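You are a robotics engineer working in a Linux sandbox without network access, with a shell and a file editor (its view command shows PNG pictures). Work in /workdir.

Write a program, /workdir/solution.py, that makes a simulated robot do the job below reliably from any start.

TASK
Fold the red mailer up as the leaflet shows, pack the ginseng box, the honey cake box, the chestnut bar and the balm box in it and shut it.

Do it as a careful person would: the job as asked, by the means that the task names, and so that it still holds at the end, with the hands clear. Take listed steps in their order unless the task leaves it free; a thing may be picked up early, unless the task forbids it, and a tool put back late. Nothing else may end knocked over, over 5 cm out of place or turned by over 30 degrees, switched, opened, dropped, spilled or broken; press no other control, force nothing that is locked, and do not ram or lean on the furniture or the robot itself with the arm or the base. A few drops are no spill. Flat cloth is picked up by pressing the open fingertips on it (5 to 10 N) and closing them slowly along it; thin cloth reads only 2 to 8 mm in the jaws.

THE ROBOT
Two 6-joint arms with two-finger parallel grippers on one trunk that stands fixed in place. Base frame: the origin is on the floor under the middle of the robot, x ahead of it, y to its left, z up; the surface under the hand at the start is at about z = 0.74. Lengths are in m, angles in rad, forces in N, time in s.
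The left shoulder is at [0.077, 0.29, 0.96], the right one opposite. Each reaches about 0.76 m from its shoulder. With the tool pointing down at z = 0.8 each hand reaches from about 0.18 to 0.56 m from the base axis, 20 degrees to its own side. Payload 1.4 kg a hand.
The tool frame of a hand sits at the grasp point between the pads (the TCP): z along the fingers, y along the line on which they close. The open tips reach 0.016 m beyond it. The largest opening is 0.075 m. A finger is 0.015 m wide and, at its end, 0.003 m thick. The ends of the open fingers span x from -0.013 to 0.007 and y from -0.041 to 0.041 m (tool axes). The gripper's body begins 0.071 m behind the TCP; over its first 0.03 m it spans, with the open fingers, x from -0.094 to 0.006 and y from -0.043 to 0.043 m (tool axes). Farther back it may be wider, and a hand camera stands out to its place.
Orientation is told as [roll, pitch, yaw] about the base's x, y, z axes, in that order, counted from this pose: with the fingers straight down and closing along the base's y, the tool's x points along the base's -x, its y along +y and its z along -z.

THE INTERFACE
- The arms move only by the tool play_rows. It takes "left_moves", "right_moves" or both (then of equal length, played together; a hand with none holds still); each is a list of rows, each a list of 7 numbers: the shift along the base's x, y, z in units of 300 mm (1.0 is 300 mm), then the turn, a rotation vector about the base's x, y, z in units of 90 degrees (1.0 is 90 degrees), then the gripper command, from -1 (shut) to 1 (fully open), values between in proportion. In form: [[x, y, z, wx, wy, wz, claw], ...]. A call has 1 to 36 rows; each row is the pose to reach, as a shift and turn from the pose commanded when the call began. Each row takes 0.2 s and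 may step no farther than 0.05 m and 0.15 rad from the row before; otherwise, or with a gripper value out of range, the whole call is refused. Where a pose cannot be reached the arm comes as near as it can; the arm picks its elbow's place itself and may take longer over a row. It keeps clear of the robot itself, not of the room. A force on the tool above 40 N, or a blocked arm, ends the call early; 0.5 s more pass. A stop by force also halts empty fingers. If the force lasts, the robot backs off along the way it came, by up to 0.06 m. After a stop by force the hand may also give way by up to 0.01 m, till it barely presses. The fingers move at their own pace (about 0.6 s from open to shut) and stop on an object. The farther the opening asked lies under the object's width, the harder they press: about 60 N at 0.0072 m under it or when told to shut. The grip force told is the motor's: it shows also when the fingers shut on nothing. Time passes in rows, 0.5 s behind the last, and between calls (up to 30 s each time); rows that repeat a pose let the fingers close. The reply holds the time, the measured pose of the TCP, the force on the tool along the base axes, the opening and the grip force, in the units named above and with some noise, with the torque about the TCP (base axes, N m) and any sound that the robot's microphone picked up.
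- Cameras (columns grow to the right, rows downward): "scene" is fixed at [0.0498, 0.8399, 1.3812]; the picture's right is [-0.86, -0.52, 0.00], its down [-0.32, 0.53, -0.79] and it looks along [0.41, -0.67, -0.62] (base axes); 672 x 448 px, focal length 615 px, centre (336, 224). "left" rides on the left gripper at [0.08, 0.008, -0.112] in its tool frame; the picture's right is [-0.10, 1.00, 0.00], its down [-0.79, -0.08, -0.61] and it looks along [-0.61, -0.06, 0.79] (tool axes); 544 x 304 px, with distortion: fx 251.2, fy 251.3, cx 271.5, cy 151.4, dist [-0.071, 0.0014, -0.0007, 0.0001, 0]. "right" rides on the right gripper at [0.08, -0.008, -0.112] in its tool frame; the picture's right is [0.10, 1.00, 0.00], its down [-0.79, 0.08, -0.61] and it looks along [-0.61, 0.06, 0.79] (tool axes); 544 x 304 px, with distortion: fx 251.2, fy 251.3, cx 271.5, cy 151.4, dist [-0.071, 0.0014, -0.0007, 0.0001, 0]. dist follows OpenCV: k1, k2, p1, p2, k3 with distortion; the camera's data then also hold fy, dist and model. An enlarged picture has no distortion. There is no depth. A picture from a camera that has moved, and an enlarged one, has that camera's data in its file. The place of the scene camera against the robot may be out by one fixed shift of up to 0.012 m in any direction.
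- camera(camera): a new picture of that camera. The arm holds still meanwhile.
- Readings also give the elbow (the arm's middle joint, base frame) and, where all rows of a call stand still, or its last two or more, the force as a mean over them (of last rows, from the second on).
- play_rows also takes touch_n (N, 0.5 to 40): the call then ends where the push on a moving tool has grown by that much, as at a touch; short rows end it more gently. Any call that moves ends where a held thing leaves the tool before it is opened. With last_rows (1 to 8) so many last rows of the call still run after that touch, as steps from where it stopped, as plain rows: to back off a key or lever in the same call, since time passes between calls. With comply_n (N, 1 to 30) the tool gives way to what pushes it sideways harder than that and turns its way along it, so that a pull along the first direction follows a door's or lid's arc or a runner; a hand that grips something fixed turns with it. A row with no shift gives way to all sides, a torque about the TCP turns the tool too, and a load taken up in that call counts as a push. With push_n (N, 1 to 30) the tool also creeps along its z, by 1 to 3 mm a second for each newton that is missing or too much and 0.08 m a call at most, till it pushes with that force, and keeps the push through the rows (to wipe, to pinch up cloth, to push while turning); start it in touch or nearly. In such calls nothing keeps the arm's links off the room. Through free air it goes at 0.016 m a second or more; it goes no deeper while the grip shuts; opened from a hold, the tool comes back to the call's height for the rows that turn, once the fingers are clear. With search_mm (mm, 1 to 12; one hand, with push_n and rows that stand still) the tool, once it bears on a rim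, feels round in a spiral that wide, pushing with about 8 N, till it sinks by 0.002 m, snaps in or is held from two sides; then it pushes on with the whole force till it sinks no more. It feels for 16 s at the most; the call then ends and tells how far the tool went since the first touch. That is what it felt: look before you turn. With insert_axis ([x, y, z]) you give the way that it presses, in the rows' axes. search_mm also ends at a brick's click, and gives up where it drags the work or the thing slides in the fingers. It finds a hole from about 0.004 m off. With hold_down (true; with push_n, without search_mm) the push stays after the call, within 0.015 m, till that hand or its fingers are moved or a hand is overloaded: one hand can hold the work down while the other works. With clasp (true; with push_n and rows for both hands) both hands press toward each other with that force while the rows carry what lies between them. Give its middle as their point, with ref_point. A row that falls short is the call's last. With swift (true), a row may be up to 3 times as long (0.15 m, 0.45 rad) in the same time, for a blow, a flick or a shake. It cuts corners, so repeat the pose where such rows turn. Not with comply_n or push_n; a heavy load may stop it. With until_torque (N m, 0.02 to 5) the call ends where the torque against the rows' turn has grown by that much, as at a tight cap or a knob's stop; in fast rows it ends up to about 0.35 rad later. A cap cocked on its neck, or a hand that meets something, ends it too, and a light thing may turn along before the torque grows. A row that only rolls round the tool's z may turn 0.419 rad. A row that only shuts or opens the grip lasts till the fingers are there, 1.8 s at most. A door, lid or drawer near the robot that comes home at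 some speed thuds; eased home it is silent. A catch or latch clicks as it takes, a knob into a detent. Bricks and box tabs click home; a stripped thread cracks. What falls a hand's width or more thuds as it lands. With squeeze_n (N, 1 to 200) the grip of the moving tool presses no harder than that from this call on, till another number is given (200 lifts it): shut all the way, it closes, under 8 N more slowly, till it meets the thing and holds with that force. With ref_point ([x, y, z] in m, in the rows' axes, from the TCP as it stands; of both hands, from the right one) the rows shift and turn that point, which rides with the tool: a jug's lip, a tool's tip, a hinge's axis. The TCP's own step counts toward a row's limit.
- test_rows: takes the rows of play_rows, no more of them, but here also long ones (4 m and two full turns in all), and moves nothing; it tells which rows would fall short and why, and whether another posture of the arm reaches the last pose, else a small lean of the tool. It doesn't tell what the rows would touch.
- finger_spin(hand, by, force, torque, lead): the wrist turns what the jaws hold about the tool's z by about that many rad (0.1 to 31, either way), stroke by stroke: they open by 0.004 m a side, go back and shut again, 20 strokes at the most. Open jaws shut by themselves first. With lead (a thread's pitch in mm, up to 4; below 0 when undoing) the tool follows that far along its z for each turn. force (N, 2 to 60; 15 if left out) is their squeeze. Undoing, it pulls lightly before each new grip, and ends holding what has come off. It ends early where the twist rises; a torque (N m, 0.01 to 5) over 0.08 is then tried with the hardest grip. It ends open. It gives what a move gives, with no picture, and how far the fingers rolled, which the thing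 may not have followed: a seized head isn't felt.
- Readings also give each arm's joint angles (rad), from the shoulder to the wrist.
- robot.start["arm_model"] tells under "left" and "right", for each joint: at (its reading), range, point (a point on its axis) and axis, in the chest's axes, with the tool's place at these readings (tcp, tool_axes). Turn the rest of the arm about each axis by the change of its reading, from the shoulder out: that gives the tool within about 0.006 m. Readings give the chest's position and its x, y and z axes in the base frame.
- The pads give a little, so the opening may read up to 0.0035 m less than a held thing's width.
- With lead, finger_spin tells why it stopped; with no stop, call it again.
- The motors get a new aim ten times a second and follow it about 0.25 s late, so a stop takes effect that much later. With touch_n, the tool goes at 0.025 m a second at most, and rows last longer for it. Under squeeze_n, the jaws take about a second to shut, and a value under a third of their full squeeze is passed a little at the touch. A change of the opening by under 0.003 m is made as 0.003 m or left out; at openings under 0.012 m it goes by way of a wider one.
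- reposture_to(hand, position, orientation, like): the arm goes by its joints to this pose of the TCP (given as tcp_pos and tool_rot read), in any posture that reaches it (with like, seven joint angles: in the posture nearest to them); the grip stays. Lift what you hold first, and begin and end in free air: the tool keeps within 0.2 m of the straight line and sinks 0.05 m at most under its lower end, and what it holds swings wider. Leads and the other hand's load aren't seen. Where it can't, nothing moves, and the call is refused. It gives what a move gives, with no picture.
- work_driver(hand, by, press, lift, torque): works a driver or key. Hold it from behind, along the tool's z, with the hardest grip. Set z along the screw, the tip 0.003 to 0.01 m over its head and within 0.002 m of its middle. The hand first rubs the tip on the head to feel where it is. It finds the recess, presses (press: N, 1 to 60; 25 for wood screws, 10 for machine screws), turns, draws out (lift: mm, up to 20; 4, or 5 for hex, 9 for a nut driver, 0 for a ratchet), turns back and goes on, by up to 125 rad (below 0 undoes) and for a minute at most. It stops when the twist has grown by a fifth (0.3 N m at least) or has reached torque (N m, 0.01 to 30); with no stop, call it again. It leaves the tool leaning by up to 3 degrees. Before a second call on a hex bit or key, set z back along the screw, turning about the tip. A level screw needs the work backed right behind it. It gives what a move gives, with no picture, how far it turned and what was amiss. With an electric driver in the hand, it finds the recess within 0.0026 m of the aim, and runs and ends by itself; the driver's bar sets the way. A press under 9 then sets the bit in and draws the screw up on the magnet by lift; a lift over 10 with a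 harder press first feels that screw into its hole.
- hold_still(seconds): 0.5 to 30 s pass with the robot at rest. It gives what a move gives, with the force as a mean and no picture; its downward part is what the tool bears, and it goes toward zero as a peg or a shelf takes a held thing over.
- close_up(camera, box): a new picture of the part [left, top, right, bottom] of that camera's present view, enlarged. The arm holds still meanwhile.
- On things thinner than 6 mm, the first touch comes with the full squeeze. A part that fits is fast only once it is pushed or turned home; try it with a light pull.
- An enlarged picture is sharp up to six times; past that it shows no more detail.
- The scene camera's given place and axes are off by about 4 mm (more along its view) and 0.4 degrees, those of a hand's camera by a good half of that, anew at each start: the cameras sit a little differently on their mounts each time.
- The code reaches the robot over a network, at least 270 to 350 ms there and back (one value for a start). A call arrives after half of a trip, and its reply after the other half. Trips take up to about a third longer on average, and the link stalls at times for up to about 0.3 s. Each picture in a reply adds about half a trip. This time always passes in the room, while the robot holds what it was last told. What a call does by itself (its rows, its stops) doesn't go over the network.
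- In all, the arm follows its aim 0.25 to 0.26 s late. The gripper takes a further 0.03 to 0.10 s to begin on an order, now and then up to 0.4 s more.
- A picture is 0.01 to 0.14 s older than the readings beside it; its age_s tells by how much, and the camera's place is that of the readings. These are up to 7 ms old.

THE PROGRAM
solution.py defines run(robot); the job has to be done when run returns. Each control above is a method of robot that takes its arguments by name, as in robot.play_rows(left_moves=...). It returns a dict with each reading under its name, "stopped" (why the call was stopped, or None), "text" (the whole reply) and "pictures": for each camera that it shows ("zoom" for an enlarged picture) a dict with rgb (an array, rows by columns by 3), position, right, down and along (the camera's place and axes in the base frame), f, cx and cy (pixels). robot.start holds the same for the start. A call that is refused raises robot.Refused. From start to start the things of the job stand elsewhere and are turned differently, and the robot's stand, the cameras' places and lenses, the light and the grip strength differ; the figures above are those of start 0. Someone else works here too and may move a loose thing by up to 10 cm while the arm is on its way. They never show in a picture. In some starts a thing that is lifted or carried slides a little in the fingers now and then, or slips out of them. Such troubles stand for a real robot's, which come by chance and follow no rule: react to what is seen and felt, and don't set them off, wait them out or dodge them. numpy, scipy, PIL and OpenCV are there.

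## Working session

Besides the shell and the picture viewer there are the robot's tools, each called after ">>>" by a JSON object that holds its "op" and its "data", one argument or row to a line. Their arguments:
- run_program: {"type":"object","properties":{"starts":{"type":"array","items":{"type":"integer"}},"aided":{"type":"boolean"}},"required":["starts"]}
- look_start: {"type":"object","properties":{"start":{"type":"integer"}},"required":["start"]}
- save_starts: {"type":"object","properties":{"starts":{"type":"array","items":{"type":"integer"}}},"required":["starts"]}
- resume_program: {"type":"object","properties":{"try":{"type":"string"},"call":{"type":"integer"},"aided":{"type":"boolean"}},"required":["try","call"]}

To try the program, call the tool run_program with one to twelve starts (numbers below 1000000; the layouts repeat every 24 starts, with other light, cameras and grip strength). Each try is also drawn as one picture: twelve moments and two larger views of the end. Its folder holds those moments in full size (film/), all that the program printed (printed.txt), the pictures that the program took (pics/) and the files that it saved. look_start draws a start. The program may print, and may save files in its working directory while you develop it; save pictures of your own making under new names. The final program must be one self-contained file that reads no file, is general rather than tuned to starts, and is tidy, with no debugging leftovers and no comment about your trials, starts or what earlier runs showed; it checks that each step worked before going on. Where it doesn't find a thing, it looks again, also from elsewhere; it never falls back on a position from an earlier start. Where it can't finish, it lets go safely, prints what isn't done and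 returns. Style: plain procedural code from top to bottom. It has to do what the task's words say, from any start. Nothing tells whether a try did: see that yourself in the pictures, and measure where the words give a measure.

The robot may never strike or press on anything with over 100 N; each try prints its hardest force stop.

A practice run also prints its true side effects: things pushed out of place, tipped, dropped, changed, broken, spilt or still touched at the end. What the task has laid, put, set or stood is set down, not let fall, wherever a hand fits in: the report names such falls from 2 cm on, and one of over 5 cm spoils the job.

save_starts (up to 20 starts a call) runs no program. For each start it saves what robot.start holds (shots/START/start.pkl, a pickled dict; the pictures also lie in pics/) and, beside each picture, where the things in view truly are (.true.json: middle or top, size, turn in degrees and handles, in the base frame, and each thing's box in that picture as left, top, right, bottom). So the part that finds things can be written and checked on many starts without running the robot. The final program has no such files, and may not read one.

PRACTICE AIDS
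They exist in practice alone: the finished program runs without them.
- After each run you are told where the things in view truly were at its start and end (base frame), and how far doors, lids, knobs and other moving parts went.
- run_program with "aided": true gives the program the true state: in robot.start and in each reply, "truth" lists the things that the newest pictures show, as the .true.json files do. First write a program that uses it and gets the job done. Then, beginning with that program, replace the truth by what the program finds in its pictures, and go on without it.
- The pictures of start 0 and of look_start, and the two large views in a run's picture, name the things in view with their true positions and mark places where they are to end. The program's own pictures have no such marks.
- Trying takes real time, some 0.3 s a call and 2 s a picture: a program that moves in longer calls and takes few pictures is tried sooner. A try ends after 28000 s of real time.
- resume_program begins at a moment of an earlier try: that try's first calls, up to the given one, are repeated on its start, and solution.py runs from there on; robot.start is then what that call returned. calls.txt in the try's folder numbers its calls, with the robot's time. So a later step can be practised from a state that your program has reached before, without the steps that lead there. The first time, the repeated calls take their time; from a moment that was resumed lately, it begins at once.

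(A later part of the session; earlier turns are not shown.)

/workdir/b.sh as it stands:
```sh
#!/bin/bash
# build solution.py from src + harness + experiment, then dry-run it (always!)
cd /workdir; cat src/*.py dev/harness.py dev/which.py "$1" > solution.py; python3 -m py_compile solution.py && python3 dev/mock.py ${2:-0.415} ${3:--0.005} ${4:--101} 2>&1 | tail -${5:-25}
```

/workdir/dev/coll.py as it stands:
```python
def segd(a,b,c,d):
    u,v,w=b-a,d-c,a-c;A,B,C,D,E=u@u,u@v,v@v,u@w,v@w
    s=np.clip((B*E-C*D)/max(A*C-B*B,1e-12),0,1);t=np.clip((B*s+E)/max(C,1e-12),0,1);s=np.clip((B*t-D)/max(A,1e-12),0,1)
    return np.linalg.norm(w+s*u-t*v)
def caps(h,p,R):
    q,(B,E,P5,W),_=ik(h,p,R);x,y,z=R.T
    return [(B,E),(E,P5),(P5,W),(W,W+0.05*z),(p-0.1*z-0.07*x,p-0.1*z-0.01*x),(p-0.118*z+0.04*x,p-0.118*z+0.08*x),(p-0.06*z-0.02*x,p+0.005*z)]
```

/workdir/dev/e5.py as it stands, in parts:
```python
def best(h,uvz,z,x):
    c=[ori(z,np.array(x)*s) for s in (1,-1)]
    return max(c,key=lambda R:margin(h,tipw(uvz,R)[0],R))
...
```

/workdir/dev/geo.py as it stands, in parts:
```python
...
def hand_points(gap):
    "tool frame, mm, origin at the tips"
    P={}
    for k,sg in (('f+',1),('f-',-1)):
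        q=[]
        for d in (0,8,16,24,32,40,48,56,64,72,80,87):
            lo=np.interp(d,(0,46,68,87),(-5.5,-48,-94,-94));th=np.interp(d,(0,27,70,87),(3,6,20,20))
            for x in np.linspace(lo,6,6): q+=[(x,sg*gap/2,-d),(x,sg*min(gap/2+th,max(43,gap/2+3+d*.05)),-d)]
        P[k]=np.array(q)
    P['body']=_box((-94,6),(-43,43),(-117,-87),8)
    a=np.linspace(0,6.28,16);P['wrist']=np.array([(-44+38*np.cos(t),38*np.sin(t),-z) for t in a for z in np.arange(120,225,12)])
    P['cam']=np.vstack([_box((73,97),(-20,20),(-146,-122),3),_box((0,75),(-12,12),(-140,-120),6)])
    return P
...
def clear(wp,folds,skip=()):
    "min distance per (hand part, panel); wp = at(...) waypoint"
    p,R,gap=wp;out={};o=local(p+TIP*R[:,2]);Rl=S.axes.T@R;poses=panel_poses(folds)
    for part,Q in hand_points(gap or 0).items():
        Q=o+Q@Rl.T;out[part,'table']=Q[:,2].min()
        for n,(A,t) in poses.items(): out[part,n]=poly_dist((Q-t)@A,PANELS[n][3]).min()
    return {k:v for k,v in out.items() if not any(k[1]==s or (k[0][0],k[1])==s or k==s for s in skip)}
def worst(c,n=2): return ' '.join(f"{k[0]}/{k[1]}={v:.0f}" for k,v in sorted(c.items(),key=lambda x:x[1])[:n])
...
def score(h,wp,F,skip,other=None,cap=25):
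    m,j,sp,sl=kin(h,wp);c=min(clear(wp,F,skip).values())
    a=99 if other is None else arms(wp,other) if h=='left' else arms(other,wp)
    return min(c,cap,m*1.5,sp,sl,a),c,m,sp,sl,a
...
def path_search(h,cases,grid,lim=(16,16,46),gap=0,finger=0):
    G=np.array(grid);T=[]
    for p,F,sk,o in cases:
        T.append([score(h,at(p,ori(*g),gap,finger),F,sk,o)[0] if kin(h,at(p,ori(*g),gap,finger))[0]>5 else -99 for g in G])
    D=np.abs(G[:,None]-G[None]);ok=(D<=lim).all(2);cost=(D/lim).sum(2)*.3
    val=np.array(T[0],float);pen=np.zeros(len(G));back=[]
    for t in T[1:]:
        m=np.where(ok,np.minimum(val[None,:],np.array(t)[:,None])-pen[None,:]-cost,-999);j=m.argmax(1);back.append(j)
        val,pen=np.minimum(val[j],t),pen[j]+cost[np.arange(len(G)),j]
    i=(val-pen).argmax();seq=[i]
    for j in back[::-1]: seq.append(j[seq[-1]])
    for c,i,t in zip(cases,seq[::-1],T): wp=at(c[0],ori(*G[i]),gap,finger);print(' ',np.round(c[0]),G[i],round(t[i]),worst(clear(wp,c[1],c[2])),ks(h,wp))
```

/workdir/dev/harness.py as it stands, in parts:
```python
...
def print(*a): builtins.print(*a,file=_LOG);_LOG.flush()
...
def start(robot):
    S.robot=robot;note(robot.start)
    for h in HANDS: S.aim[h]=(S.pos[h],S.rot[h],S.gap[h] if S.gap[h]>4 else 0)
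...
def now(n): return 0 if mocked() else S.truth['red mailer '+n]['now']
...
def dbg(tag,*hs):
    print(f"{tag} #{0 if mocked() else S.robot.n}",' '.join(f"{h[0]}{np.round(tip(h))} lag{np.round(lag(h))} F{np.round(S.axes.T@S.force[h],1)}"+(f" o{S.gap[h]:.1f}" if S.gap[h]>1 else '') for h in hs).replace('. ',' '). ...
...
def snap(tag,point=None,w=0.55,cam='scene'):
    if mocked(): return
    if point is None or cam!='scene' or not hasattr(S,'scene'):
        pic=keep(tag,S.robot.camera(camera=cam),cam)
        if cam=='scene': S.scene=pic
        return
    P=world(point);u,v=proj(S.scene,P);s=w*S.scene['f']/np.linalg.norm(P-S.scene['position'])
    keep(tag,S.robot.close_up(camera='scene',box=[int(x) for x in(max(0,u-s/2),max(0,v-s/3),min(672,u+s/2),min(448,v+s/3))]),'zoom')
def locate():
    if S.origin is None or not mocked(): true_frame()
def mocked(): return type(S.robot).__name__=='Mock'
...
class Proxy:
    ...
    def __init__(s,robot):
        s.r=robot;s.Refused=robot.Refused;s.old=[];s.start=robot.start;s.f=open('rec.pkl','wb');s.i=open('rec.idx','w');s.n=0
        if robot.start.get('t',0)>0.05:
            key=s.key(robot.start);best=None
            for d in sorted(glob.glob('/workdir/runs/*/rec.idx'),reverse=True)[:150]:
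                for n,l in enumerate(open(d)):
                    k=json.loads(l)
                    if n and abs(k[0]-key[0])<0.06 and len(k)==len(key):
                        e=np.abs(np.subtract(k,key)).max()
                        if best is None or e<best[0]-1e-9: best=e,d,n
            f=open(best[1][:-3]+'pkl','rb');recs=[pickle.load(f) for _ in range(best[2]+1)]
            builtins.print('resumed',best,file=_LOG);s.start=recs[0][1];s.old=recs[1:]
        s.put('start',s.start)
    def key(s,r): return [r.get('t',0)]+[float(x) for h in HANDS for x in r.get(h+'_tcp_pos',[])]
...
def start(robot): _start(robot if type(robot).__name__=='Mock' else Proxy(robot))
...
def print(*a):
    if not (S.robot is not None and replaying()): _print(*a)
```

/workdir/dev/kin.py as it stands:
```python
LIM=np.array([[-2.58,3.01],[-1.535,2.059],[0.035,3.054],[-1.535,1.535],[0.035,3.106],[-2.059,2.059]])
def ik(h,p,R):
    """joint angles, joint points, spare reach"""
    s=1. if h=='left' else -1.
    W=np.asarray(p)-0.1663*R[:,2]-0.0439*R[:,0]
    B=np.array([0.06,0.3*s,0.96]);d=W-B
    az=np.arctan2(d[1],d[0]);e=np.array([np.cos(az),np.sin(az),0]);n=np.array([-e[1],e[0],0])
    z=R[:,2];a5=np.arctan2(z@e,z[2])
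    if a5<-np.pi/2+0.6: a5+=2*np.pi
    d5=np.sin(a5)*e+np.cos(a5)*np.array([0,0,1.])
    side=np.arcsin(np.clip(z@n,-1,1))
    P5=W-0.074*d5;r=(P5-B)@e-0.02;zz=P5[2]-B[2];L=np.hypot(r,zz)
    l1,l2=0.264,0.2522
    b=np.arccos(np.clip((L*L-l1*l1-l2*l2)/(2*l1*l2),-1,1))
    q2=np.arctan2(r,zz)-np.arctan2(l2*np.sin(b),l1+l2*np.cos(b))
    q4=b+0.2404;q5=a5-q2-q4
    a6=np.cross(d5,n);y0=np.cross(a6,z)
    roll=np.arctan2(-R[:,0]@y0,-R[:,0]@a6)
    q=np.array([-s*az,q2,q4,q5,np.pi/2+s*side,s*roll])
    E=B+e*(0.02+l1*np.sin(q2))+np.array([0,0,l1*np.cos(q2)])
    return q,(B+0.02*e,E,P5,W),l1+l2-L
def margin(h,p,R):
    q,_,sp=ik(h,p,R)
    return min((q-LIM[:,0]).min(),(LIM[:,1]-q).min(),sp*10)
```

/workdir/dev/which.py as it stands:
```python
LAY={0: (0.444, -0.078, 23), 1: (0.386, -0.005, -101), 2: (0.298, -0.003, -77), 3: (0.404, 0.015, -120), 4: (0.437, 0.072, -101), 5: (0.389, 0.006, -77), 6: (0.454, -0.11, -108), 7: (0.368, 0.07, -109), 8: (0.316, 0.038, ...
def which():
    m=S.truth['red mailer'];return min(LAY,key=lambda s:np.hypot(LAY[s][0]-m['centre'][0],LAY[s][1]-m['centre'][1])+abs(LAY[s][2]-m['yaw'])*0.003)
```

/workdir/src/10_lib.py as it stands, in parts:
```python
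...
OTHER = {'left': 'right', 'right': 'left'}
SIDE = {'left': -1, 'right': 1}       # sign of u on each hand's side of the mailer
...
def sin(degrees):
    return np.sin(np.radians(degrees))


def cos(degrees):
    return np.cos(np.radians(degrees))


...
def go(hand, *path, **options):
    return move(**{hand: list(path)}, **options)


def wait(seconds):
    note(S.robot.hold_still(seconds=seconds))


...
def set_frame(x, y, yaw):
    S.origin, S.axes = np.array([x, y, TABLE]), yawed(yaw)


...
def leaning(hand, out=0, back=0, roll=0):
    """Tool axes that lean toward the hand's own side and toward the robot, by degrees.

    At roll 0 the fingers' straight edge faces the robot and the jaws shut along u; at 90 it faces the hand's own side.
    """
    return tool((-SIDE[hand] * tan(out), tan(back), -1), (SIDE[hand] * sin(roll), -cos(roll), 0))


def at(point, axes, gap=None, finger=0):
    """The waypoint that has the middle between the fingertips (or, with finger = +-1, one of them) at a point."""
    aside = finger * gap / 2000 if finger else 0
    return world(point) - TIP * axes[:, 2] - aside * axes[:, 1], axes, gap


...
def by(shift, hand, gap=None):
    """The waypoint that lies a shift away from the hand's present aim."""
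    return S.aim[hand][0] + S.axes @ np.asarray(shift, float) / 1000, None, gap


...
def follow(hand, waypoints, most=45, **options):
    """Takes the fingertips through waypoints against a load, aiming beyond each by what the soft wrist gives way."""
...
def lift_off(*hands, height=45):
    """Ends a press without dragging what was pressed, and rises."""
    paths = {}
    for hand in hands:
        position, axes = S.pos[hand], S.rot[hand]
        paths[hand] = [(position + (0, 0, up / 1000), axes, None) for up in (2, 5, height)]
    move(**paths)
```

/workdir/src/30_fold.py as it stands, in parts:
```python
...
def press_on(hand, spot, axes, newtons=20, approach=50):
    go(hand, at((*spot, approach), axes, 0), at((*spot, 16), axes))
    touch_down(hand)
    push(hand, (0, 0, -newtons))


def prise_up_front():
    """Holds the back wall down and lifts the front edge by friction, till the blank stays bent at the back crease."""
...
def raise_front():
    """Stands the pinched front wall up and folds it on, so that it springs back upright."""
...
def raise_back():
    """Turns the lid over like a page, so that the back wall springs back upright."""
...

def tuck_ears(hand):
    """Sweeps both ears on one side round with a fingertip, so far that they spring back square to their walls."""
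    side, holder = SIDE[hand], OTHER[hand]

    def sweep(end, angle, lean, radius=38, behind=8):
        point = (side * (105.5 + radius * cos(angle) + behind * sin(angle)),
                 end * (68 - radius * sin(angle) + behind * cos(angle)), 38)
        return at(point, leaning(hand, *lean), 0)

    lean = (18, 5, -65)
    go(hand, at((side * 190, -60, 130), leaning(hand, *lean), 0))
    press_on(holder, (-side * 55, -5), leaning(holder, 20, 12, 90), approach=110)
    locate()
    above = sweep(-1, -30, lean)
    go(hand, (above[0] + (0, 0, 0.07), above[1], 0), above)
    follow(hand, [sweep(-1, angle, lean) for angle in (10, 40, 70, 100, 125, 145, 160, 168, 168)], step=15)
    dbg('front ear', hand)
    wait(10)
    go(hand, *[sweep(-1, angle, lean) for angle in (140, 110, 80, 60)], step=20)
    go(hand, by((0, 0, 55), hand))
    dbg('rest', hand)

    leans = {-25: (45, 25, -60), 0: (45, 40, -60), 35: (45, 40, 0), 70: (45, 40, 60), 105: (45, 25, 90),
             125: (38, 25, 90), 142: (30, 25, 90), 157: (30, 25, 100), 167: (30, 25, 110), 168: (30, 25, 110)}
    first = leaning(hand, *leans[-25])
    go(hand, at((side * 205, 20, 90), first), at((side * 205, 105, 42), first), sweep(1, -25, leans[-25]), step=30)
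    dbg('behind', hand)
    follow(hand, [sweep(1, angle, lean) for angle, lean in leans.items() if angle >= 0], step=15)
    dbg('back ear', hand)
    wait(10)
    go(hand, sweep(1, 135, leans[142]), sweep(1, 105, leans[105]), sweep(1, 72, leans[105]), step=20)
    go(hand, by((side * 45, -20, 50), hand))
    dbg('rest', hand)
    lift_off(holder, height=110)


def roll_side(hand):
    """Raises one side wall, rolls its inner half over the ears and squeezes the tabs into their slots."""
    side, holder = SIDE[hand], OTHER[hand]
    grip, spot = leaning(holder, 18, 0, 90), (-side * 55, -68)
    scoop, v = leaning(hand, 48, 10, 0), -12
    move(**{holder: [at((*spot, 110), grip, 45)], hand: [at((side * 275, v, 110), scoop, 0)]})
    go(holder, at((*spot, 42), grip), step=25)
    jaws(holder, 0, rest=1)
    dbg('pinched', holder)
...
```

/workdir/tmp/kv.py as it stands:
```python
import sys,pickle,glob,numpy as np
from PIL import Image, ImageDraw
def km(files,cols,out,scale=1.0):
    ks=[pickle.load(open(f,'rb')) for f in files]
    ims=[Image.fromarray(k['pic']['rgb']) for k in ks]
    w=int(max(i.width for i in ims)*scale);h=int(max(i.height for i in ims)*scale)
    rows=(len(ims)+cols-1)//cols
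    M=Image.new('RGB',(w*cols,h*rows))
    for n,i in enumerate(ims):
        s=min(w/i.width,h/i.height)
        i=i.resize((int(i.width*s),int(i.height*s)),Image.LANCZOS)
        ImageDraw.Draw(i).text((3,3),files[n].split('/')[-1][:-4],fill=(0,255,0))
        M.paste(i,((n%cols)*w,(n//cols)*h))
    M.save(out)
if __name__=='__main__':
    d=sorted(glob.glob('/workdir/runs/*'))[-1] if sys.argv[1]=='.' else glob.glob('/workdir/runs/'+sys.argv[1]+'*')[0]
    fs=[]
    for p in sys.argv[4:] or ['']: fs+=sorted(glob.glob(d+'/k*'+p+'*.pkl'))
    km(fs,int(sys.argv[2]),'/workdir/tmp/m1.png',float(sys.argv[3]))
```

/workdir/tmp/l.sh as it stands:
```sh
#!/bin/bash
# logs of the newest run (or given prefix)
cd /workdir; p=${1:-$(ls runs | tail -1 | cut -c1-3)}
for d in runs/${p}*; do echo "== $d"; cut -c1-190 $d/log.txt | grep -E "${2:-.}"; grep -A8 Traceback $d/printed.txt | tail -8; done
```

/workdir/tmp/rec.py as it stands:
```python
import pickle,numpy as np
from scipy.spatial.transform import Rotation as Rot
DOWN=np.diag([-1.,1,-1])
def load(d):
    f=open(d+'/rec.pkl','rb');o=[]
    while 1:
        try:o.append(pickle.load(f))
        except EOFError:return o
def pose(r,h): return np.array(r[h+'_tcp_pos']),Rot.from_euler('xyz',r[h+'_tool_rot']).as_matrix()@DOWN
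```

```bash
cd /workdir && cat > tmp/ts.py <<'E'
"""tmp/ts.py run a b [hands] : per-call angles"""
import sys; sys.path.insert(0,'/workdir/tmp')
import numpy as np,glob
from rec import load,pose
d=glob.glob('/workdir/runs/'+sys.argv[1]+'*')[0];R=load(d);a,b=int(sys.argv[2]),int(sys.argv[3]);hs=[h for h in('left','right') if h[0] in (sys.argv[4] if len(sys.argv)>4 else '')]
want=sys.argv[5].split(',') if len(sys.argv)>5 else None
m=None
for i,(n,r) in enumerate(R[:b+1]):
    t={x['name']:x for x in r.get('truth',[])};m=t.get('red mailer',m)
    if i<a: continue
    y=np.radians(m['yaw']);A=np.array([[np.cos(y),-np.sin(y),0],[np.sin(y),np.cos(y),0],[0,0,1]]);o=np.array([*m['centre'][:2],.74]);s=''
    for h in hs:
        if h+'_tcp_pos' in r:
            p,Q=pose(r,h);s+=' '+h[0]+str(np.round(A.T@(p+.016*Q[:,2]-o)*1e3).astype(int))+' F'+str(np.round(A.T@r[h+'_ft_force'],1))
    ks={''.join(w[0] for w in n.split()[2:]):x['now'] for n,x in sorted(t.items()) if 'now' in x}
    print(i,r.get('t'),' '.join(s.split()),' '.join(f"{k}={v:.0f}" for k,v in ks.items() if (k in want if want else abs(v)>1.5)))
E
python3 tmp/ts.py 039_start9 70 94 l fw,lfe,lbe,llw,bw,l; python3 tmp/ts.py 039_start9 115 127 r rbe,rlw,bw,l
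```

```text
70 178.7 l[-190 -60 128] F[-0.2 -0.1 1.3] bw=86 fw=82 lfe=-1 l=1
71 180.3 l[-133 -95 39] F[ 0.3 -1. 0.5] bw=86 fw=82 lfe=-1
72 181.6 l[-145 -72 38] F[ 0.2 -1.6 0.6] bw=86 fw=85 lfe=10
73 182.8 l[-140 -51 38] F[-0.2 -1.6 0.2] bw=86 fw=92 lfe=25
74 184.0 l[-134 -44 35] F[-4.9 -4.9 2.6] bw=86 fw=93 lfe=36
75 185.5 l[-103 -18 36] F[-1.5 -0.9 1.2] bw=85 fw=90 lbe=-9 lfe=94
76 186.7 l[-88 -27 35] F[-1. 1. 0.4] bw=85 fw=79 lbe=-9 lfe=113
77 187.9 l[-78 -41 36] F[ 0.3 2. -0.1] bw=85 fw=74 lbe=-9 lfe=132
78 189.0 l[-74 -47 36] F[-0.8 1.3 -0.6] bw=85 fw=71 lbe=-9 lfe=140
79 190.0 l[-69 -53 37] F[-0.6 0.7 -0.5] bw=85 fw=69 lbe=-9 lfe=150
80 191.1 l[-69 -53 37] F[-0.3 0.6 -0.9] bw=85 fw=69 lbe=-9 lfe=150
81 201.9 l[-69 -53 37] F[-0.7 2.1 -1.4] bw=85 fw=69 lbe=-9 lfe=150
82 204.1 l[-132 -40 37] F[0.3 0.9 0. ] bw=85 fw=70 lbe=-9 lfe=89
83 205.3 l[-132 -40 90] F[-0.7 0.4 -1.3] bw=85 fw=70 lfe=89 llw=0
84 208.6 l[-139 90 40] F[0.1 2. 0.2] bw=85 fw=70 lbe=-5 llw=0
85 209.8 l[-140 78 44] F[-1. 2.2 2.5] bw=91 fw=70 lbe=7 llw=0
86 211.6 l[-140 64 43] F[0. 3.4 0.7] bw=101 fw=70 lbe=14 llw=0
87 214.5 l[-129 60 55] F[-3.6 5.2 3.6] bw=105 fw=70 lbe=14 llw=75
88 216.1 l[-117 55 54] F[-16.1 3.6 10.9] bw=107 fw=70 lbe=14 llw=98
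89 217.6 l[-115 53 56] F[-18.1 5. 8.8] bw=110 fw=70 lbe=14 lfe=89 llw=152
90 218.8 l[-113 57 57] F[-20.7 4.1 9.1] bw=106 fw=70 lbe=14 lfe=89 llw=172
91 220.2 l[-104 58 61] F[-17. 3.1 8.1] bw=107 fw=70 lbe=16 lfe=89 llw=165
92 221.5 l[-97 58 64] F[-13.4 3.6 6.2] bw=107 fw=70 lbe=16 lfe=89 llw=157
93 222.5 l[-98 57 64] F[-11.4 6.1 6.6] bw=108 fw=70 lbe=15 lfe=89 llw=156
94 233.4 l[-98 56 63] F[-11.6 6.2 6.6] bw=109 fw=70 lbe=13 lfe=89 llw=156
115 278.8 r[136 91 39] F[ 0.5 -0.6 0.6] bw=83 rbe=-4 rlw=1
116 280.1 r[142 79 42] F[0.3 2. 1. ] bw=83 rbe=13 rlw=1
117 282.0 r[143 52 42] F[-0. 1.2 0.3] rbe=39 rlw=1
118 284.8 r[129 31 39] F[ 0.1 1.4 -0.1] rbe=68 rlw=1
119 286.5 r[105 26 37] F[ 0.5 -0.3 0.7] rbe=97 rlw=1
120 287.7 r[89 29 36] F[ 1.8 -0.6 0.5] bw=78 rbe=116 rlw=1
121 288.7 r[81 37 36] F[ 0.3 -0.9 0. ] bw=75 rbe=128 rlw=1
122 289.9 r[75 43 35] F[ 0.9 -2.4 0.3] bw=74 rbe=136 rlw=1
123 291.3 r[69 53 38] F[ 0.7 -1.2 0.8] bw=72 rbe=145 rlw=1
124 292.3 r[70 52 37] F[-0.3 -0.8 1.1] bw=72 rbe=144 rlw=1
125 303.1 r[71 52 37] F[-0. -0.6 -0.1] bw=72 rbe=144 rlw=1
126 305.4 r[125 33 37] F[ 0.1 0.2 -0.7] rbe=85 rlw=1
127 306.8 r[170 14 88] F[-1.2 0.3 -0.4] bw=72 rbe=85
```

```bash
cd /workdir && python3 tmp/kv.py 039_start9 2 0.9 && ls runs/039_start9/film
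```

```text
00_0s.png
01_17s.png
02_37s.png
03_53s.png
04_72s.png
05_107s.png
06_129s.png
07_170s.png
08_202s.png
09_233s.png
10_274s.png
11_309s.png
```

View /workdir/tmp/m1.png

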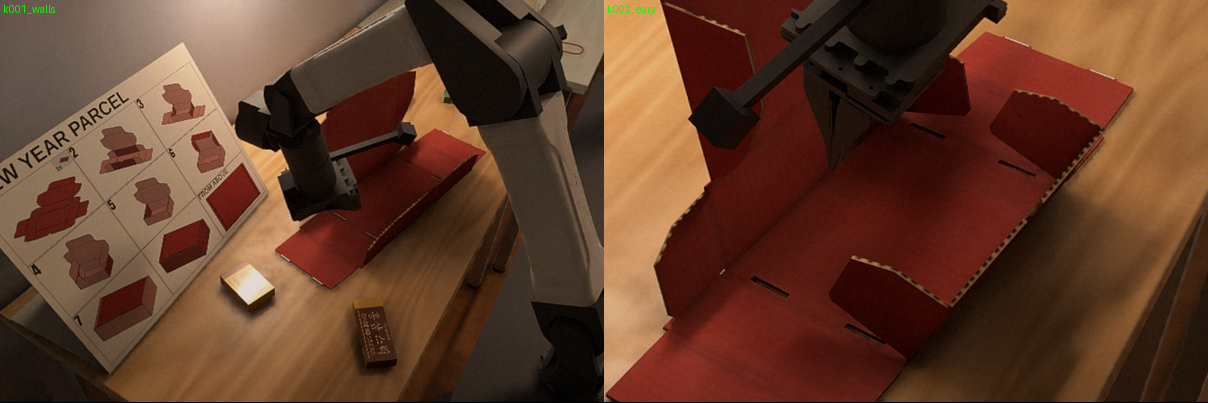

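```bash
cd /workdir
python3 - <<'E'
s=open('dev/geo.py').read()
s=s.replace("""        P[k]=np.array(q)
""","""        q=np.array(q);P[k]=q[q[:,2]>-20];P['s'+k[1]]=q[q[:,2]<-20]
""")
s=s.replace("""c=min(clear(wp,F,skip).values())
""","""c=min(min(v*(3 if k[0][0]=='s' and ('f',k[1]) in skip and v>0 else 1) for k,v in clear(wp,f,skip).items()) for f in (F if isinstance(F,list) else [F]))
""")
s=s.replace("worst(clear(wp,c[1],c[2]))","worst(clear(wp,c[1][-1] if isinstance(c[1],list) else c[1],c[2]))")
open('dev/geo.py','w').write(s)
E
cat > tmp/t.py <<'E'
exec(open('/workdir/dev/geo.py').read())
import itertools,sys
set_frame(.385,0,-98)
hand=sys.argv[1];sd=SIDE[hand];end=int(sys.argv[2]);name=hand+(' back ear' if end>0 else ' front ear')
B=at((-55*sd,-5,3),leaning(OTHER[hand],20,12,90),0)
def ear(w,phi,r=48,z=21,off=7): return (sd*(105.5+r*cos(phi)+off*sin(phi)),w*(67.5-r*sin(phi)+off*cos(phi)),z)
ori=lambda o,b,r: leaning(hand,o,b,r)
def Fs(f): return [{'front':w,'back':w,name:max(f,0),**({hand+' back ear':88} if end<0 else {})} for w in (90,)]
sk=[('f',name),('f','back' if end>0 else 'front'),('f','table'),('f','base'),('f',hand+' outer'),('f',hand+' top'),('f',hand+' inner')]
if end>0: grid=list(itertools.product((25,38,50,60),(-12,0,14,28),range(-30,121,30)))
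else: grid=list(itertools.product((0,12,25),(-20,-10,0,10,20),(-75,-50,-25,0,30,60,90)))
path_search(hand,[(ear(end,f),Fs(f),sk,B) for f in (-20,0,35,70,100,130,158)],grid,lim=(14,15,31))
E
(python3 tmp/t.py right 1 > tmp/o1 & python3 tmp/t.py left 1 > tmp/o2 & python3 tmp/t.py right -1 > tmp/o3 & python3 tmp/t.py left -1 > tmp/o4; wait); tail tmp/o[1-4]; nproc
```

```text
==> tmp/o1 <==
  [148.  90.  21.] [ 60 -12  60] 21 s+/right back ear=17 s-/right back ear=20 J5:28 reach108 slab206
  [154.  74.  21.] [ 60 -12  60] 13 s+/right back ear=4 s-/right back ear=8 J5:28 reach124 slab189
  [149.  46.  21.] [60  0 60] 14 s+/right back ear=13 cam/table=14 J5:29 reach191 slab151
  [128.  25.  21.] [50 14 90] 17 s+/right back ear=6 s-/right back ear=6 J3:33 reach289 slab102
  [104.  19.  21.] [50 14 90] 22 s-/right back ear=7 s+/right back ear=9 J3:34 reach288 slab97
  [80. 26. 21.] [38 28 90] 18 s-/right back ear=8 s+/right back ear=11 J3:33 reach289 slab76
  [64. 43. 21.] [38 28 90] 16 s-/right back ear=12 body/right wing=16 J3:39 reach265 slab91

==> tmp/o2 <==
  [-148.   90.   21.] [60  0 60] 14 cam/table=14 s-/left back ear=14 J4:27 reach37 slab276
  [-154.   74.   21.] [ 60 -12  60] 13 s-/left back ear=4 s+/left back ear=8 J4:9 reach17 slab272
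  [-149.   46.   21.] [60  0 60] 14 s-/left back ear=13 cam/table=14 J5:28 reach80 slab232
  [-128.   25.   21.] [50 14 90] 17 s+/left back ear=6 s-/left back ear=6 J6:31 reach205 slab181
  [-104.   19.   21.] [50 14 90] 22 s+/left back ear=7 s-/left back ear=9 J6:37 reach214 slab168
  [-80.  26.  21.] [38 28 90] 18 s+/left back ear=8 s-/left back ear=11 J3:42 reach255 slab113
  [-64.  43.  21.] [38 28 90] 16 s+/left back ear=12 body/left wing=16 J3:47 reach235 slab125

==> tmp/o3 <==
  [148. -90.  21.] [ 12  10 -75] 14 s+/right front ear=15 s-/right front ear=21 J6:9 reach344 slab34
  [154. -74.  21.] [ 12  20 -75] 14 s+/right front ear=5 s-/right front ear=11 J6:9 reach368 slab20
  [149. -46.  21.] [ 12  10 -75] 16 s+/right front ear=5 s-/right front ear=11 J6:15 reach306 slab74
  [128. -25.  21.] [ 25   0 -75] 23 s+/right front ear=8 s-/right front ear=11 J6:22 reach262 slab115
  [104. -19.  21.] [ 25   0 -75] 16 s+/right front ear=9 s-/right front ear=10 J6:18 reach249 slab124
  [ 80. -26.  21.] [ 25   0 -75] 13 s-/right front ear=5 s+/right front ear=8 J6:13 reach247 slab120
  [ 64. -43.  21.] [ 25 -10 -75] 13 s-/right front ear=4 s+/right front ear=9 J6:10 reach222 slab130

==> tmp/o4 <==
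  [-148.  -90.   21.] [ 25  20 -75] 25 s-/left front ear=18 s+/left front ear=23 J3:24 reach327 slab67
  [-154.  -74.   21.] [ 25  20 -75] 18 s-/left front ear=6 s+/left front ear=11 J3:28 reach311 slab83
  [-149.  -46.   21.] [ 25  10 -75] 25 s-/left front ear=9 s+/left front ear=14 J3:45 reach243 slab135
  [-128.  -25.   21.] [ 25  10 -75] 25 s-/left front ear=9 s+/left front ear=12 J6:42 reach224 slab153
  [-104.  -19.   21.] [ 25  10 -75] 16 s-/left front ear=9 s+/left front ear=9 J6:38 reach219 slab155
  [-80. -26.  21.] [ 25   0 -75] 13 s+/left front ear=5 s-/left front ear=8 J6:34 reach187 slab171
  [-64. -43.  21.] [ 25 -10 -75] 13 s+/left front ear=4 s-/left front ear=9 J6:32 reach164 slab178
2
```

```bash
cd /workdir && python3 - <<'E'
s=open('src/30_fold.py').read()
i=s.index("def tuck_ears");j=s.index("def roll_side")
s=s[:i]+'''def tuck_ears(hand):
    """Sweeps both ears on one side round with a fingertip, so far that they spring back square to their walls."""
    side, holder = SIDE[hand], OTHER[hand]
    # For each angle of an ear, how the hand leans so that only the fingertip touches it.
    leans = {1: {0: (60, -8, 35), 35: (58, 0, 45), 70: (50, 14, 70), 100: (45, 18, 85), 130: (38, 28, 90), 160: (36, 28, 90)},
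             -1: {0: (20, 18, -70), 35: (22, 10, -70), 70: (25, 3, -70), 130: (25, -4, -70), 160: (25, -12, -70)}}

    def sweep(end, angle, radius=48, z=21, behind=7):
        point = (side * (105.5 + radius * cos(angle) + behind * sin(angle)),
                 end * (67.5 - radius * sin(angle) + behind * cos(angle)), z)
        lean = [np.interp(angle, list(leans[end]), values) for values in zip(*leans[end].values())]
        return at(point, leaning(hand, *lean), 0)

    go(hand, at((side * 215, 0, 110), sweep(1, 0)[1], 0))
    press_on(holder, (-side * 55, -5), leaning(holder, 20, 12, 90), approach=110)
    locate()
    go(hand, at((side * 205, 95, 45), sweep(1, 0)[1]), sweep(1, -22), step=30)
    for end in (1, -1):
        dbg('behind', hand)
        go(hand, *[sweep(end, angle) for angle in (0, 20, 40, 60, 80, 100, 120)], step=10)
        dbg('120', hand)
        follow(hand, [sweep(end, angle) for angle in (140, 155, 158)], step=10)
        dbg('ear', hand)
        wait(8)
        go(hand, *[sweep(end, angle) for angle in (135, 110, 85, 62)], step=20)
        dbg('rest', hand)
        if end == 1:
            go(hand, sweep(1, 55, z=80), sweep(-1, 30, z=95), sweep(-1, -25, z=85), sweep(-1, -25), step=30)
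    go(hand, by((0, 0, 80), hand))
    lift_off(holder, height=110)


'''+s[j:]
open('src/30_fold.py','w').write(s)
E
cat > dev/r7.py <<'E'
def run(robot):
    start(robot);locate()
    prise_up_front();raise_front()
    if not mocked() and now('front wall')<45: return
    raise_back();locate();snap('walls');dbg('walls')
    tuck_ears('left');tuck_ears('right');snap('ears',(0,0,40),.4);dbg('ears');locate()
    roll_side('right');snap('right',(0,0,40),.4);dbg('right')
E
./b.sh dev/r7.py; sed -n 62,68p runs/039_start9/calls.txt | cut -c1-100
```

```text
(0.415, -0.005, -101.0)
  behind: lJ=-17(j4) lreach=-24
  behind: slab=-4(r2)
  120: slab=1(r2)
  rolled: arms=2(12)
  astride: arms=8(12)
  time 328
62 162.9 s play_rows
63 166.3 s play_rows
64 168.1 s play_rows
65 169.6 s play_rows
66 169.9 s camera
67 171.3 s play_rows
68 175.4 s play_rows
```

```bash
cd /workdir && python3 - <<'E'
s=open('src/30_fold.py').read()
s=s.replace("go(hand, at((side * 205, 95, 45), sweep(1, 0)[1]), sweep(1, -22), step=30)","go(hand, at((side * 182, 92, 66), sweep(1, 35)[1]), sweep(1, -22), step=30)")
s=s.replace("{0: (60, -8, 35), 35:","{-22: (60, 0, 35), 0: (60, -5, 35), 35:")
s=s.replace("at((side * 215, 0, 110), sweep(1, 0)[1], 0)","at((side * 205, 0, 110), sweep(1, 35)[1], 0)")
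open('src/30_fold.py','w').write(s)
E
./b.sh dev/r7.py
```

```text
(0.415, -0.005, -101.0)
  behind: slab=-4(r2)
  120: slab=1(r2)
  rolled: arms=2(12)
  astride: arms=8(12)
  time 328
```

```bash
cd /workdir && sed -i 's/-1: {0: (20, 18, -70), 35: (22, 10, -70)/-1: {0: (18, 13, -70), 35: (22, 8, -70)/' src/30_fold.py && ./b.sh dev/r7.py
```

```text
(0.415, -0.005, -101.0)
  rolled: arms=2(12)
  astride: arms=8(12)
  time 328
```

>>> {"op": "resume_program", "data": {
  "try": "runs/039_start9",
  "call": 66,
  "aided": true
}}

```text
start 9: the program ran to its end; ended at 368 s after 75 calls; force stops 0; side effects: none; picture: runs/040_start9/film.png
truly, at the start (base frame, m): red mailer middle [0.415, -0.005, 0.741], turned -101.0 degrees; ginseng box middle [0.297, 0.29, 0.749], turned 129.0 degrees; red mailer inside top [0.419, -0.006, 0.743], turned -101.0 degrees; honey cake box middle [0.5, 0.316, 0.749], turned 163.0 degrees; chestnut bar middle [0.397, -0.38, 0.748], turned -159.0 degrees; balm box middle [0.519, -0.28, 0.749], turned -86.0 degrees; red mailer left front ear middle [0.345, 0.145, 0.741], turned to -0.0 degrees (shut 90.0, open 0.0); red mailer left wall top middle [0.448, 0.166, 0.741], turned to 0.0 degrees (shut 90.0, open 0.0); red mailer left outer wall middle [0.441, 0.132, 0.741], turned to 0.0 degrees (shut 90.0, open 0.0); red mailer left inner wall middle [0.454, 0.2, 0.741], turned to 0.0 degrees (shut 90.0, open 0.0); red mailer right front ear middle [0.295, -0.12, 0.741], turned to -0.0 degrees (shut 90.0, open 0.0); red mailer right wall top middle [0.382, -0.177, 0.741], turned to 0.0 degrees (shut 90.0, open 0.0); red mailer right outer wall middle [0.389, -0.143, 0.741], turned to 0.0 degrees (shut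 90.0, open 0.0); red mailer right inner wall middle [0.376, -0.211, 0.741], turned to 0.0 degrees (shut 90.0, open 0.0); red mailer front wall middle [0.319, 0.013, 0.741], turned to 0.0 degrees (shut 90.0, open 0.0); red mailer left back ear middle [0.535, 0.109, 0.741], turned to 0.0 degrees (shut 90.0, open 0.0)
truly, at the end (base frame, m): red mailer middle [0.423, -0.071, 0.741], turned -76.0 degrees; ginseng box middle [0.297, 0.29, 0.749], turned 129.0 degrees; red mailer inside top [0.427, -0.07, 0.743], turned -76.0 degrees; honey cake box middle [0.5, 0.316, 0.749], turned 163.0 degrees; chestnut bar middle [0.397, -0.38, 0.748], turned -159.0 degrees; balm box middle [0.582, -0.264, 0.749], turned -72.0 degrees; red mailer right inner wall middle [0.452, -0.188, 0.814], turned to 42.7 degrees (shut 90.0, open 0.0); red mailer right wall top middle [0.459, -0.214, 0.794], turned to 53.5 degrees (shut 90.0, open 0.0); red mailer right front ear middle [0.409, -0.183, 0.775], turned to 89.3 degrees (shut 90.0, open 0.0); red mailer right outer wall middle [0.454, -0.196, 0.766], turned to 50.4 degrees (shut 90.0, open 0.0); red mailer left front ear middle [0.321, 0.042, 0.771], turned to -0.7 degrees (shut 90.0, open 0.0); red mailer front wall middle [0.354, -0.088, 0.773], turned to 82.6 degrees (shut 90.0, open 0.0); red mailer right lid wing middle [0.553, -0.151, 0.866], turned to 57.1 degrees (shut 90.0, open 0.0); red mailer left outer wall middle [0.388, 0.065, 0.742], turned to 0.1 degrees (shut 90.0, open 0.0); red mailer right back ear middle [0.537, -0.181, 0.767], turned to -8.0 degrees (shut 90.0, open 0.0); red mailer left wall top middle [0.38, 0.099, 0.742], turned to 0.8 degrees (shut 90.0, open 0.0)
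truly, parts that move: red mailer left front ear turns from 90 (shut) to 0 (open) degrees: -0 at the start, -7.3 to 0.1 on the way, -0.7 at the end; red mailer left wall top turns from 90 (shut) to 0 (open) degrees: 0 at the start, 0 to 1.3 on the way, 0.8 at the end; red mailer left outer wall turns from 90 (shut) to 0 (open) degrees: 0 at the start, -0.1 to 2.1 on the way, 0.1 at the end; red mailer left inner wall turns from 90 (shut) to 0 (open) degrees: 0 at the start, 0 to 0.9 on the way, 0.7 at the end; red mailer right front ear turns from 90 (shut) to 0 (open) degrees: -0 at the start, -7.3 to 157.9 on the way, 89.3 at the end; red mailer right wall top turns from 90 (shut) to 0 (open) degrees: 0 at the start, 0 to 98.3 on the way, 53.5 at the end; red mailer right outer wall turns from 90 (shut) to 0 (open) degrees: 0 at the start, 0 to 90.5 on the way, 50.4 at the end; red mailer right inner wall turns from 90 (shut) to 0 (open) degrees: 0 at the start, 0 to 84.7 on the way, 42.7 at the end
```

```bash
cd /workdir && tmp/l.sh 040
```

```text
== runs/040_start9
resumed (np.float64(0.1916), '/workdir/runs/036_start13/rec.idx', 56)
REPLAY MISMATCH 17 play_rows hold_still
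REPLAY MISMATCH 28 hold_still play_rows
REPLAY MISMATCH 37 play_rows hold_still
REPLAY MISMATCH 41 hold_still play_rows
REPLAY MISMATCH 50 hold_still play_rows
REPLAY MISMATCH 51 camera play_rows
pressed #58 l[-163  -6 101] lag[-38 14 -97] F[ 0.5 0.5 -0.2] r[204 -36 146] lag[ 37 106 -73] F[-0.1 -0.2 0.9] lbe=-9 lwt=1 rlw=1 |M[-7.  9.  1.] -101
rest2 #60 r[156  6 180] lag[ 34 104 -74] F[-0.7 -0.4 0.5] fw=82 lbe=-9 lwt=1 rbe=-9 rlw=1 |M[-7.  9.  1.] -101
walls #63  l=1 rbe=-9 rlw=1 |M[0. 0. 1.] -101
   !! left hand out of reach, approached as far as the arm can: row 12 (row 12: joint 4 at its end (1 is at the shoulder); short by 0.004 m and 0.052 rad)
   !! left hand out of reach, approached as far as the arm can: row 5 (row 5: joint 4 at its end (1 is at the shoulder); short by 0.013 m and 0.07 rad)
behind #69 l[-176  69 109] lag[0 0 0] F[ 0.3 -1.3 -0.9] fw=82 lbe=-9 lwt=1 |M[0. 0. 1.] -101
   !! left hand out of reach, approached as far as the arm can: row 6 (row 6: joint 4 at its end (1 is at the shoulder); short by 0.01 m and 0.017 rad)
120 #70 l[-166  74  66] lag[0 0 0] F[ 1.6 -2.3 0.1] fw=82 lbe=-9 lwt=1 |M[0. 0. 1.] -101
ear #73 l[-66 43 27] lag[-3 17 -6] F[-0.1 -1.4 -0.3] bw=124 fw=82 lbe=-14 llw=25 l=4 tf=-1 |M[84. 36.  2.] -85
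rest #75 l[-132  11  27] lag[-2 18 -6] F[ 0.6 -0.3 0.5] bw=85 fw=82 lbe=-9 llw=18 l=1 |M[84. 25.  1.] -81
behind #76 l[-144 -109  28] lag[-2 15 -7] F[-0.1 -0.5 1 ] bw=85 fw=82 lbe=-9 llw=18 l=1 |M[84. 25.  1.] -81
120 #77 l[-83 -38 28] lag[-5 15 -7] F[-0.5 -0.8 0.3] bw=85 fw=82 lbe=-9 llw=18 l=1 |M[84. 25.  1.] -81
ear #80 l[-64 -43 27] lag[-2 16 -6] F[ 0.7 -0.9 0.9] bw=85 fw=82 lbe=-9 llw=18 l=1 |M[84. 25.  1.] -81
rest #82 l[-129 -45  26] lag[-5 17 -5] F[-0.5 1.1 -1.2] bw=85 fw=82 lbe=-9 llw=18 l=1 |M[84. 25.  1.] -81
   !! right hand out of reach, approached as far as the arm can: row 6 (row 6: joint 4 at its end (1 is at the shoulder); short by 0.01 m and 0.017 rad)
behind #89 r[166 63 76] lag[0 0 0] F[0.1 0.8 0.2] lbe=-9 rbe=-9 rlw=1 |M[0. 0. 1.] -81
   !! right hand out of reach, approached as far as the arm can: row 2 (row 2: joint 4 at its end (1 is at the shoulder); short by 0.009 m and 0.035 rad)
120 #90 r[163 62 65] lag[0 0 0] F[-0.4 -0.4 1 ] lbe=-9 rbe=-9 rlw=1 |M[0. 0. 1.] -81
ear #93 r[64 43 22] lag[ 1 -0 -1] F[ 0.2 -0.3 0.7] bw=83 lbe=-9 rbe=-9 rlw=57 |M[-4.  7.  1.] -79
rest #95 r[136 27 20] lag[-1 2 1] F[-1 -1.7 0.3] lbe=-9 rbe=-9 |M[-4.  7.  1.] -79
behind #96 r[147 -95 21] lag[-1 1 0] F[ 0.3 -0.2 0.1] lbe=-9 llw=18 |M[-3.  7.  1.] -79
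120 #97 r[ 92 -21 19] lag[-4 -1 2] F[ 1 -0.4 0.2] fw=80 lbe=-9 rbe=-9 rfe=112 |M[-4.  7.  1.] -79
ear #100 r[ 63 -42 20] lag[-1 -2 1] F[ 1 -0.5 -0.4] fw=76 lbe=-9 rbe=-9 rfe=158 |M[-3.  7.  1.] -79
rest #102 r[133 -28 20] lag[ 1 -1 1] F[ 0.4 0.5 -1.1] lbe=-9 rbe=-9 rfe=94 |M[-3.  7.  1.] -79
ears #105  lbe=-9 llw=18 rfe=94 rlw=57 |M[-3.  7.  2.] -79
   !! right hand out of reach, approached as far as the arm can: row 9 (row 9: joint 4 at its end (1 is at the shoulder); short by 0.01 m and 0.07 rad)
pinched #108 l[-55 -65 43] lag[-0 -3 -1] F[ 1.4 -0.1 -0.4] o2.5 bw=81 fw=91 lbe=-9 llw=18 |M[-4.  7.  2.] -77
under #110 l[-57 -67 103] lag[ 2 -1 2] F[ 0.5 0.2 -0.6] o2.5 r[216 -11 15] lag[ 1 -1 1] F[-1.1 -1  0.3] fw=65 rbe=-5 rfe=94 row=1 |M[-6. -2. 32.] -76 tilt26
down #114 l[-55 -69 41] lag[-2 -1 -6] F[-4.9 -0.5 11.4] o2.5 r[218 -10 14] lag[-0 -0 0] F[ 0.2 0.5 -0.1] bw=75 fw=91 rbe=-8 rfe=94 riw=5 row=8 rwt=6 |M[-4.  5.  2.] -77
raised #115 r[118 -10 108] lag[-3 -2 2] F[ 2.8 0.9 -0.7] fw=92 rbe=-15 rfe=94 riw=11 rlw=57 row=75 rwt=12 |M[-4.  5.  2.] -77
rolled #120 r[ 63 -12 80] lag[-2 -2 -1] F[ 2.1 -0.8 2.2] bw=64 fw=92 rfe=94 riw=13 rlw=57 row=90 rwt=61 |M[-5.  5.  2.] -77 tilt1
astride #122 r[ 88 -11 77] lag[ 5 -1 -3] F[-0.9 1.3 1.8] o61.6 fw=92 rbe=-13 rfe=94 riw=11 rlw=57 row=88 rwt=69 |M[-5.  5.  2.] -77 tilt1
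deep #123 r[95 -6 29] lag[ 4 -6 -4] F[-1.3 0.1 3 ] o29.2 bw=60 fw=91 rbe=-8 rfe=93 riw=51 row=90 rwt=98 |M[-6.  6.  2.] -76
squeezed #125 r[99 -6 28] lag[ 6 -6 -6] F[ 2.4 -4.1 10.7] o15.8 bw=60 fw=91 rbe=-8 rfe=90 riw=85 row=89 rwt=83 |M[-6.  6.  1.] -76
off #127 r[104 -12 109] lag[1 0 1] F[ 0.7 -0.1 -0.4] o36.0 fw=91 rbe=-8 rfe=89 riw=43 rlw=57 row=50 rwt=54 |M[-6.  6.  2.] -76
right #131  fw=83 rbe=-8 rfe=89 riw=43 rlw=57 row=50 rwt=54 |M[-5.  7.  1.] -76
```

```bash
cd /workdir && sed -n 65,68p runs/039_start9/rec.idx; python3 - <<'E'
import sys; sys.path.insert(0,'tmp')
from rec import load
R=load('runs/040_start9')
for i in (55,56,57,58): print(i,R[i][0],R[i][1].get('t'),R[i][1].get('left_tcp_pos'))
E
head -3 runs/040_start9/calls.txt | cut -c1-100; tail -2 runs/040_start9/calls.txt | cut -c1-100; cat runs/040_start9/printed.txt | head
```

```text
[168.1, 0.3933, 0.1672, 0.8561, 0.4635, -0.2175, 0.8564]
[169.6, 0.3934, 0.1672, 0.8562, 0.3526, -0.2032, 0.9084]
[0]
[171.3, 0.3793, 0.209, 0.8835, 0.3525, -0.2031, 0.9084]
55 play_rows 166.5 [0.4047, 0.2029, 0.8578]
56 play_rows 169.9 [0.301, 0.3589, 0.9763]
57 play_rows 171.8 [0.3932, 0.1673, 0.8561]
58 hold_still 192.7 [0.3933, 0.1673, 0.8564]
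1 3.6 s play_rows
2 5.4 s play_rows
3 7.3 s play_rows
140 367.2 s play_rows
141 367.5 s close_up
```

```bash
cd /workdir && python3 - <<'E'
s=open('dev/harness.py').read()
s=s.replace("if n and abs(k[0]-key[0])<0.06 and len(k)==len(key):\n                        e=np.abs(np.subtract(k,key)).max()","if n and abs(k[0]-key[0])<0.6 and len(k)==len(key):\n                        e=np.abs(np.subtract(k,key)[1:]).max()+.001*abs(k[0]-key[0])")
s=s.replace("            f=open(best[1][:-3]","            assert best[0]<.002,best\n            f=open(best[1][:-3]")
open('dev/harness.py','w').write(s)
E
python3 tmp/kv.py 040_start9 3 0.66 rolled deep right
```

```text
(no output)
```

View /workdir/tmp/m1.png

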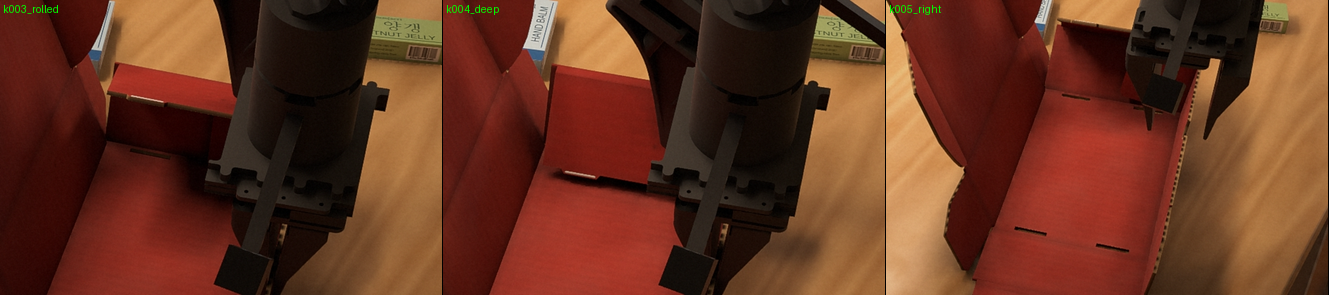

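```bash
cd /workdir && cat > dev/r7.py <<'E'
def run(robot):
    start(robot);locate()
    prise_up_front();raise_front()
    if not mocked() and now('front wall')<45: return
    raise_back();locate();snap('walls');dbg('walls')
    tuck_ears('left');tuck_ears('right');snap('ears',(0,0,40),.4);dbg('ears');locate()
E
./b.sh dev/r7.py
```

```text
(0.415, -0.005, -101.0)
  time 289
```

>>> {"op": "resume_program", "data": {
  "try": "runs/039_start9",
  "call": 65,
  "aided": true
}}

```text
start 9: the program ran to its end; ended at 289 s after 41 calls; force stops 1, the hardest at 40 N; side effects: none; picture: runs/041_start9/film.png
truly, at the start (base frame, m): red mailer middle [0.415, -0.005, 0.741], turned -101.0 degrees; ginseng box middle [0.297, 0.29, 0.749], turned 129.0 degrees; red mailer inside top [0.419, -0.006, 0.743], turned -101.0 degrees; honey cake box middle [0.5, 0.316, 0.749], turned 163.0 degrees; chestnut bar middle [0.397, -0.38, 0.748], turned -159.0 degrees; balm box middle [0.519, -0.28, 0.749], turned -86.0 degrees; red mailer left front ear middle [0.345, 0.145, 0.741], turned to -0.0 degrees (shut 90.0, open 0.0); red mailer left wall top middle [0.448, 0.166, 0.741], turned to 0.0 degrees (shut 90.0, open 0.0); red mailer left outer wall middle [0.441, 0.132, 0.741], turned to 0.0 degrees (shut 90.0, open 0.0); red mailer left inner wall middle [0.454, 0.2, 0.741], turned to 0.0 degrees (shut 90.0, open 0.0); red mailer right front ear middle [0.295, -0.12, 0.741], turned to -0.0 degrees (shut 90.0, open 0.0); red mailer right wall top middle [0.382, -0.177, 0.741], turned to 0.0 degrees (shut 90.0, open 0.0); red mailer right outer wall middle [0.389, -0.143, 0.741], turned to 0.0 degrees (shut 90.0, open 0.0); red mailer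 right inner wall middle [0.376, -0.211, 0.741], turned to 0.0 degrees (shut 90.0, open 0.0); red mailer front wall middle [0.319, 0.013, 0.741], turned to 0.0 degrees (shut 90.0, open 0.0); red mailer left back ear middle [0.535, 0.109, 0.741], turned to 0.0 degrees (shut 90.0, open 0.0)
truly, at the end (base frame, m): red mailer middle [0.391, -0.052, 0.741], turned -97.0 degrees; ginseng box middle [0.297, 0.29, 0.749], turned 129.0 degrees; red mailer inside top [0.395, -0.053, 0.743], turned -97.0 degrees; honey cake box middle [0.5, 0.316, 0.749], turned 163.0 degrees; chestnut bar middle [0.397, -0.38, 0.748], turned -159.0 degrees; balm box middle [0.519, -0.28, 0.749], turned -86.0 degrees; red mailer left lid wing middle [0.481, 0.049, 0.872], turned to 49.3 degrees (shut 90.0, open 0.0); red mailer right front ear middle [0.334, -0.151, 0.778], turned to 89.7 degrees (shut 90.0, open 0.0); red mailer left front ear middle [0.334, 0.091, 0.771], turned to -0.7 degrees (shut 90.0, open 0.0); red mailer right back ear middle [0.421, -0.163, 0.777], turned to 87.8 degrees (shut 90.0, open 0.0); red mailer right outer wall middle [0.374, -0.191, 0.741], turned to -0.0 degrees (shut 90.0, open 0.0); red mailer right lid wing middle [0.469, -0.184, 0.868], turned to 1.0 degrees (shut 90.0, open 0.0); red mailer left outer wall middle [0.409, 0.086, 0.741], turned to -0.0 degrees (shut 90.0, open 0.0); red mailer right wall top middle [0.369, -0.226, 0.742], turned to 0.0 degrees (shut 90.0, open 0.0); red mailer left wall top middle [0.413, 0.121, 0.742], turned to 0.6 degrees (shut 90.0, open 0.0); red mailer left back ear middle [0.486, 0.071, 0.77], turned to -11.7 degrees (shut 90.0, open 0.0)
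truly, parts that move: red mailer left front ear turns from 90 (shut) to 0 (open) degrees: -0 at the start, -7.3 to 0.1 on the way, -0.7 at the end; red mailer left wall top turns from 90 (shut) to 0 (open) degrees: 0 at the start, 0 to 1.3 on the way, 0.6 at the end; red mailer left outer wall turns from 90 (shut) to 0 (open) degrees: 0 at the start, -0.1 to 2.1 on the way, -0 at the end; red mailer left inner wall turns from 90 (shut) to 0 (open) degrees: 0 at the start, 0 to 0.9 on the way, 0.6 at the end; red mailer right front ear turns from 90 (shut) to 0 (open) degrees: -0 at the start, -7.3 to 151.1 on the way, 89.7 at the end; red mailer right wall top turns from 90 (shut) to 0 (open) degrees: 0 at the start, 0 to 0.1 on the way, 0 at the end; red mailer right outer wall turns from 90 (shut) to 0 (open) degrees: 0 at the start, -0.1 to 0.8 on the way, -0 at the end; red mailer right inner wall turns from 90 (shut) to 0 (open) degrees: 0 at the start, 0 to 0.1 on the way, 0 at the end
```

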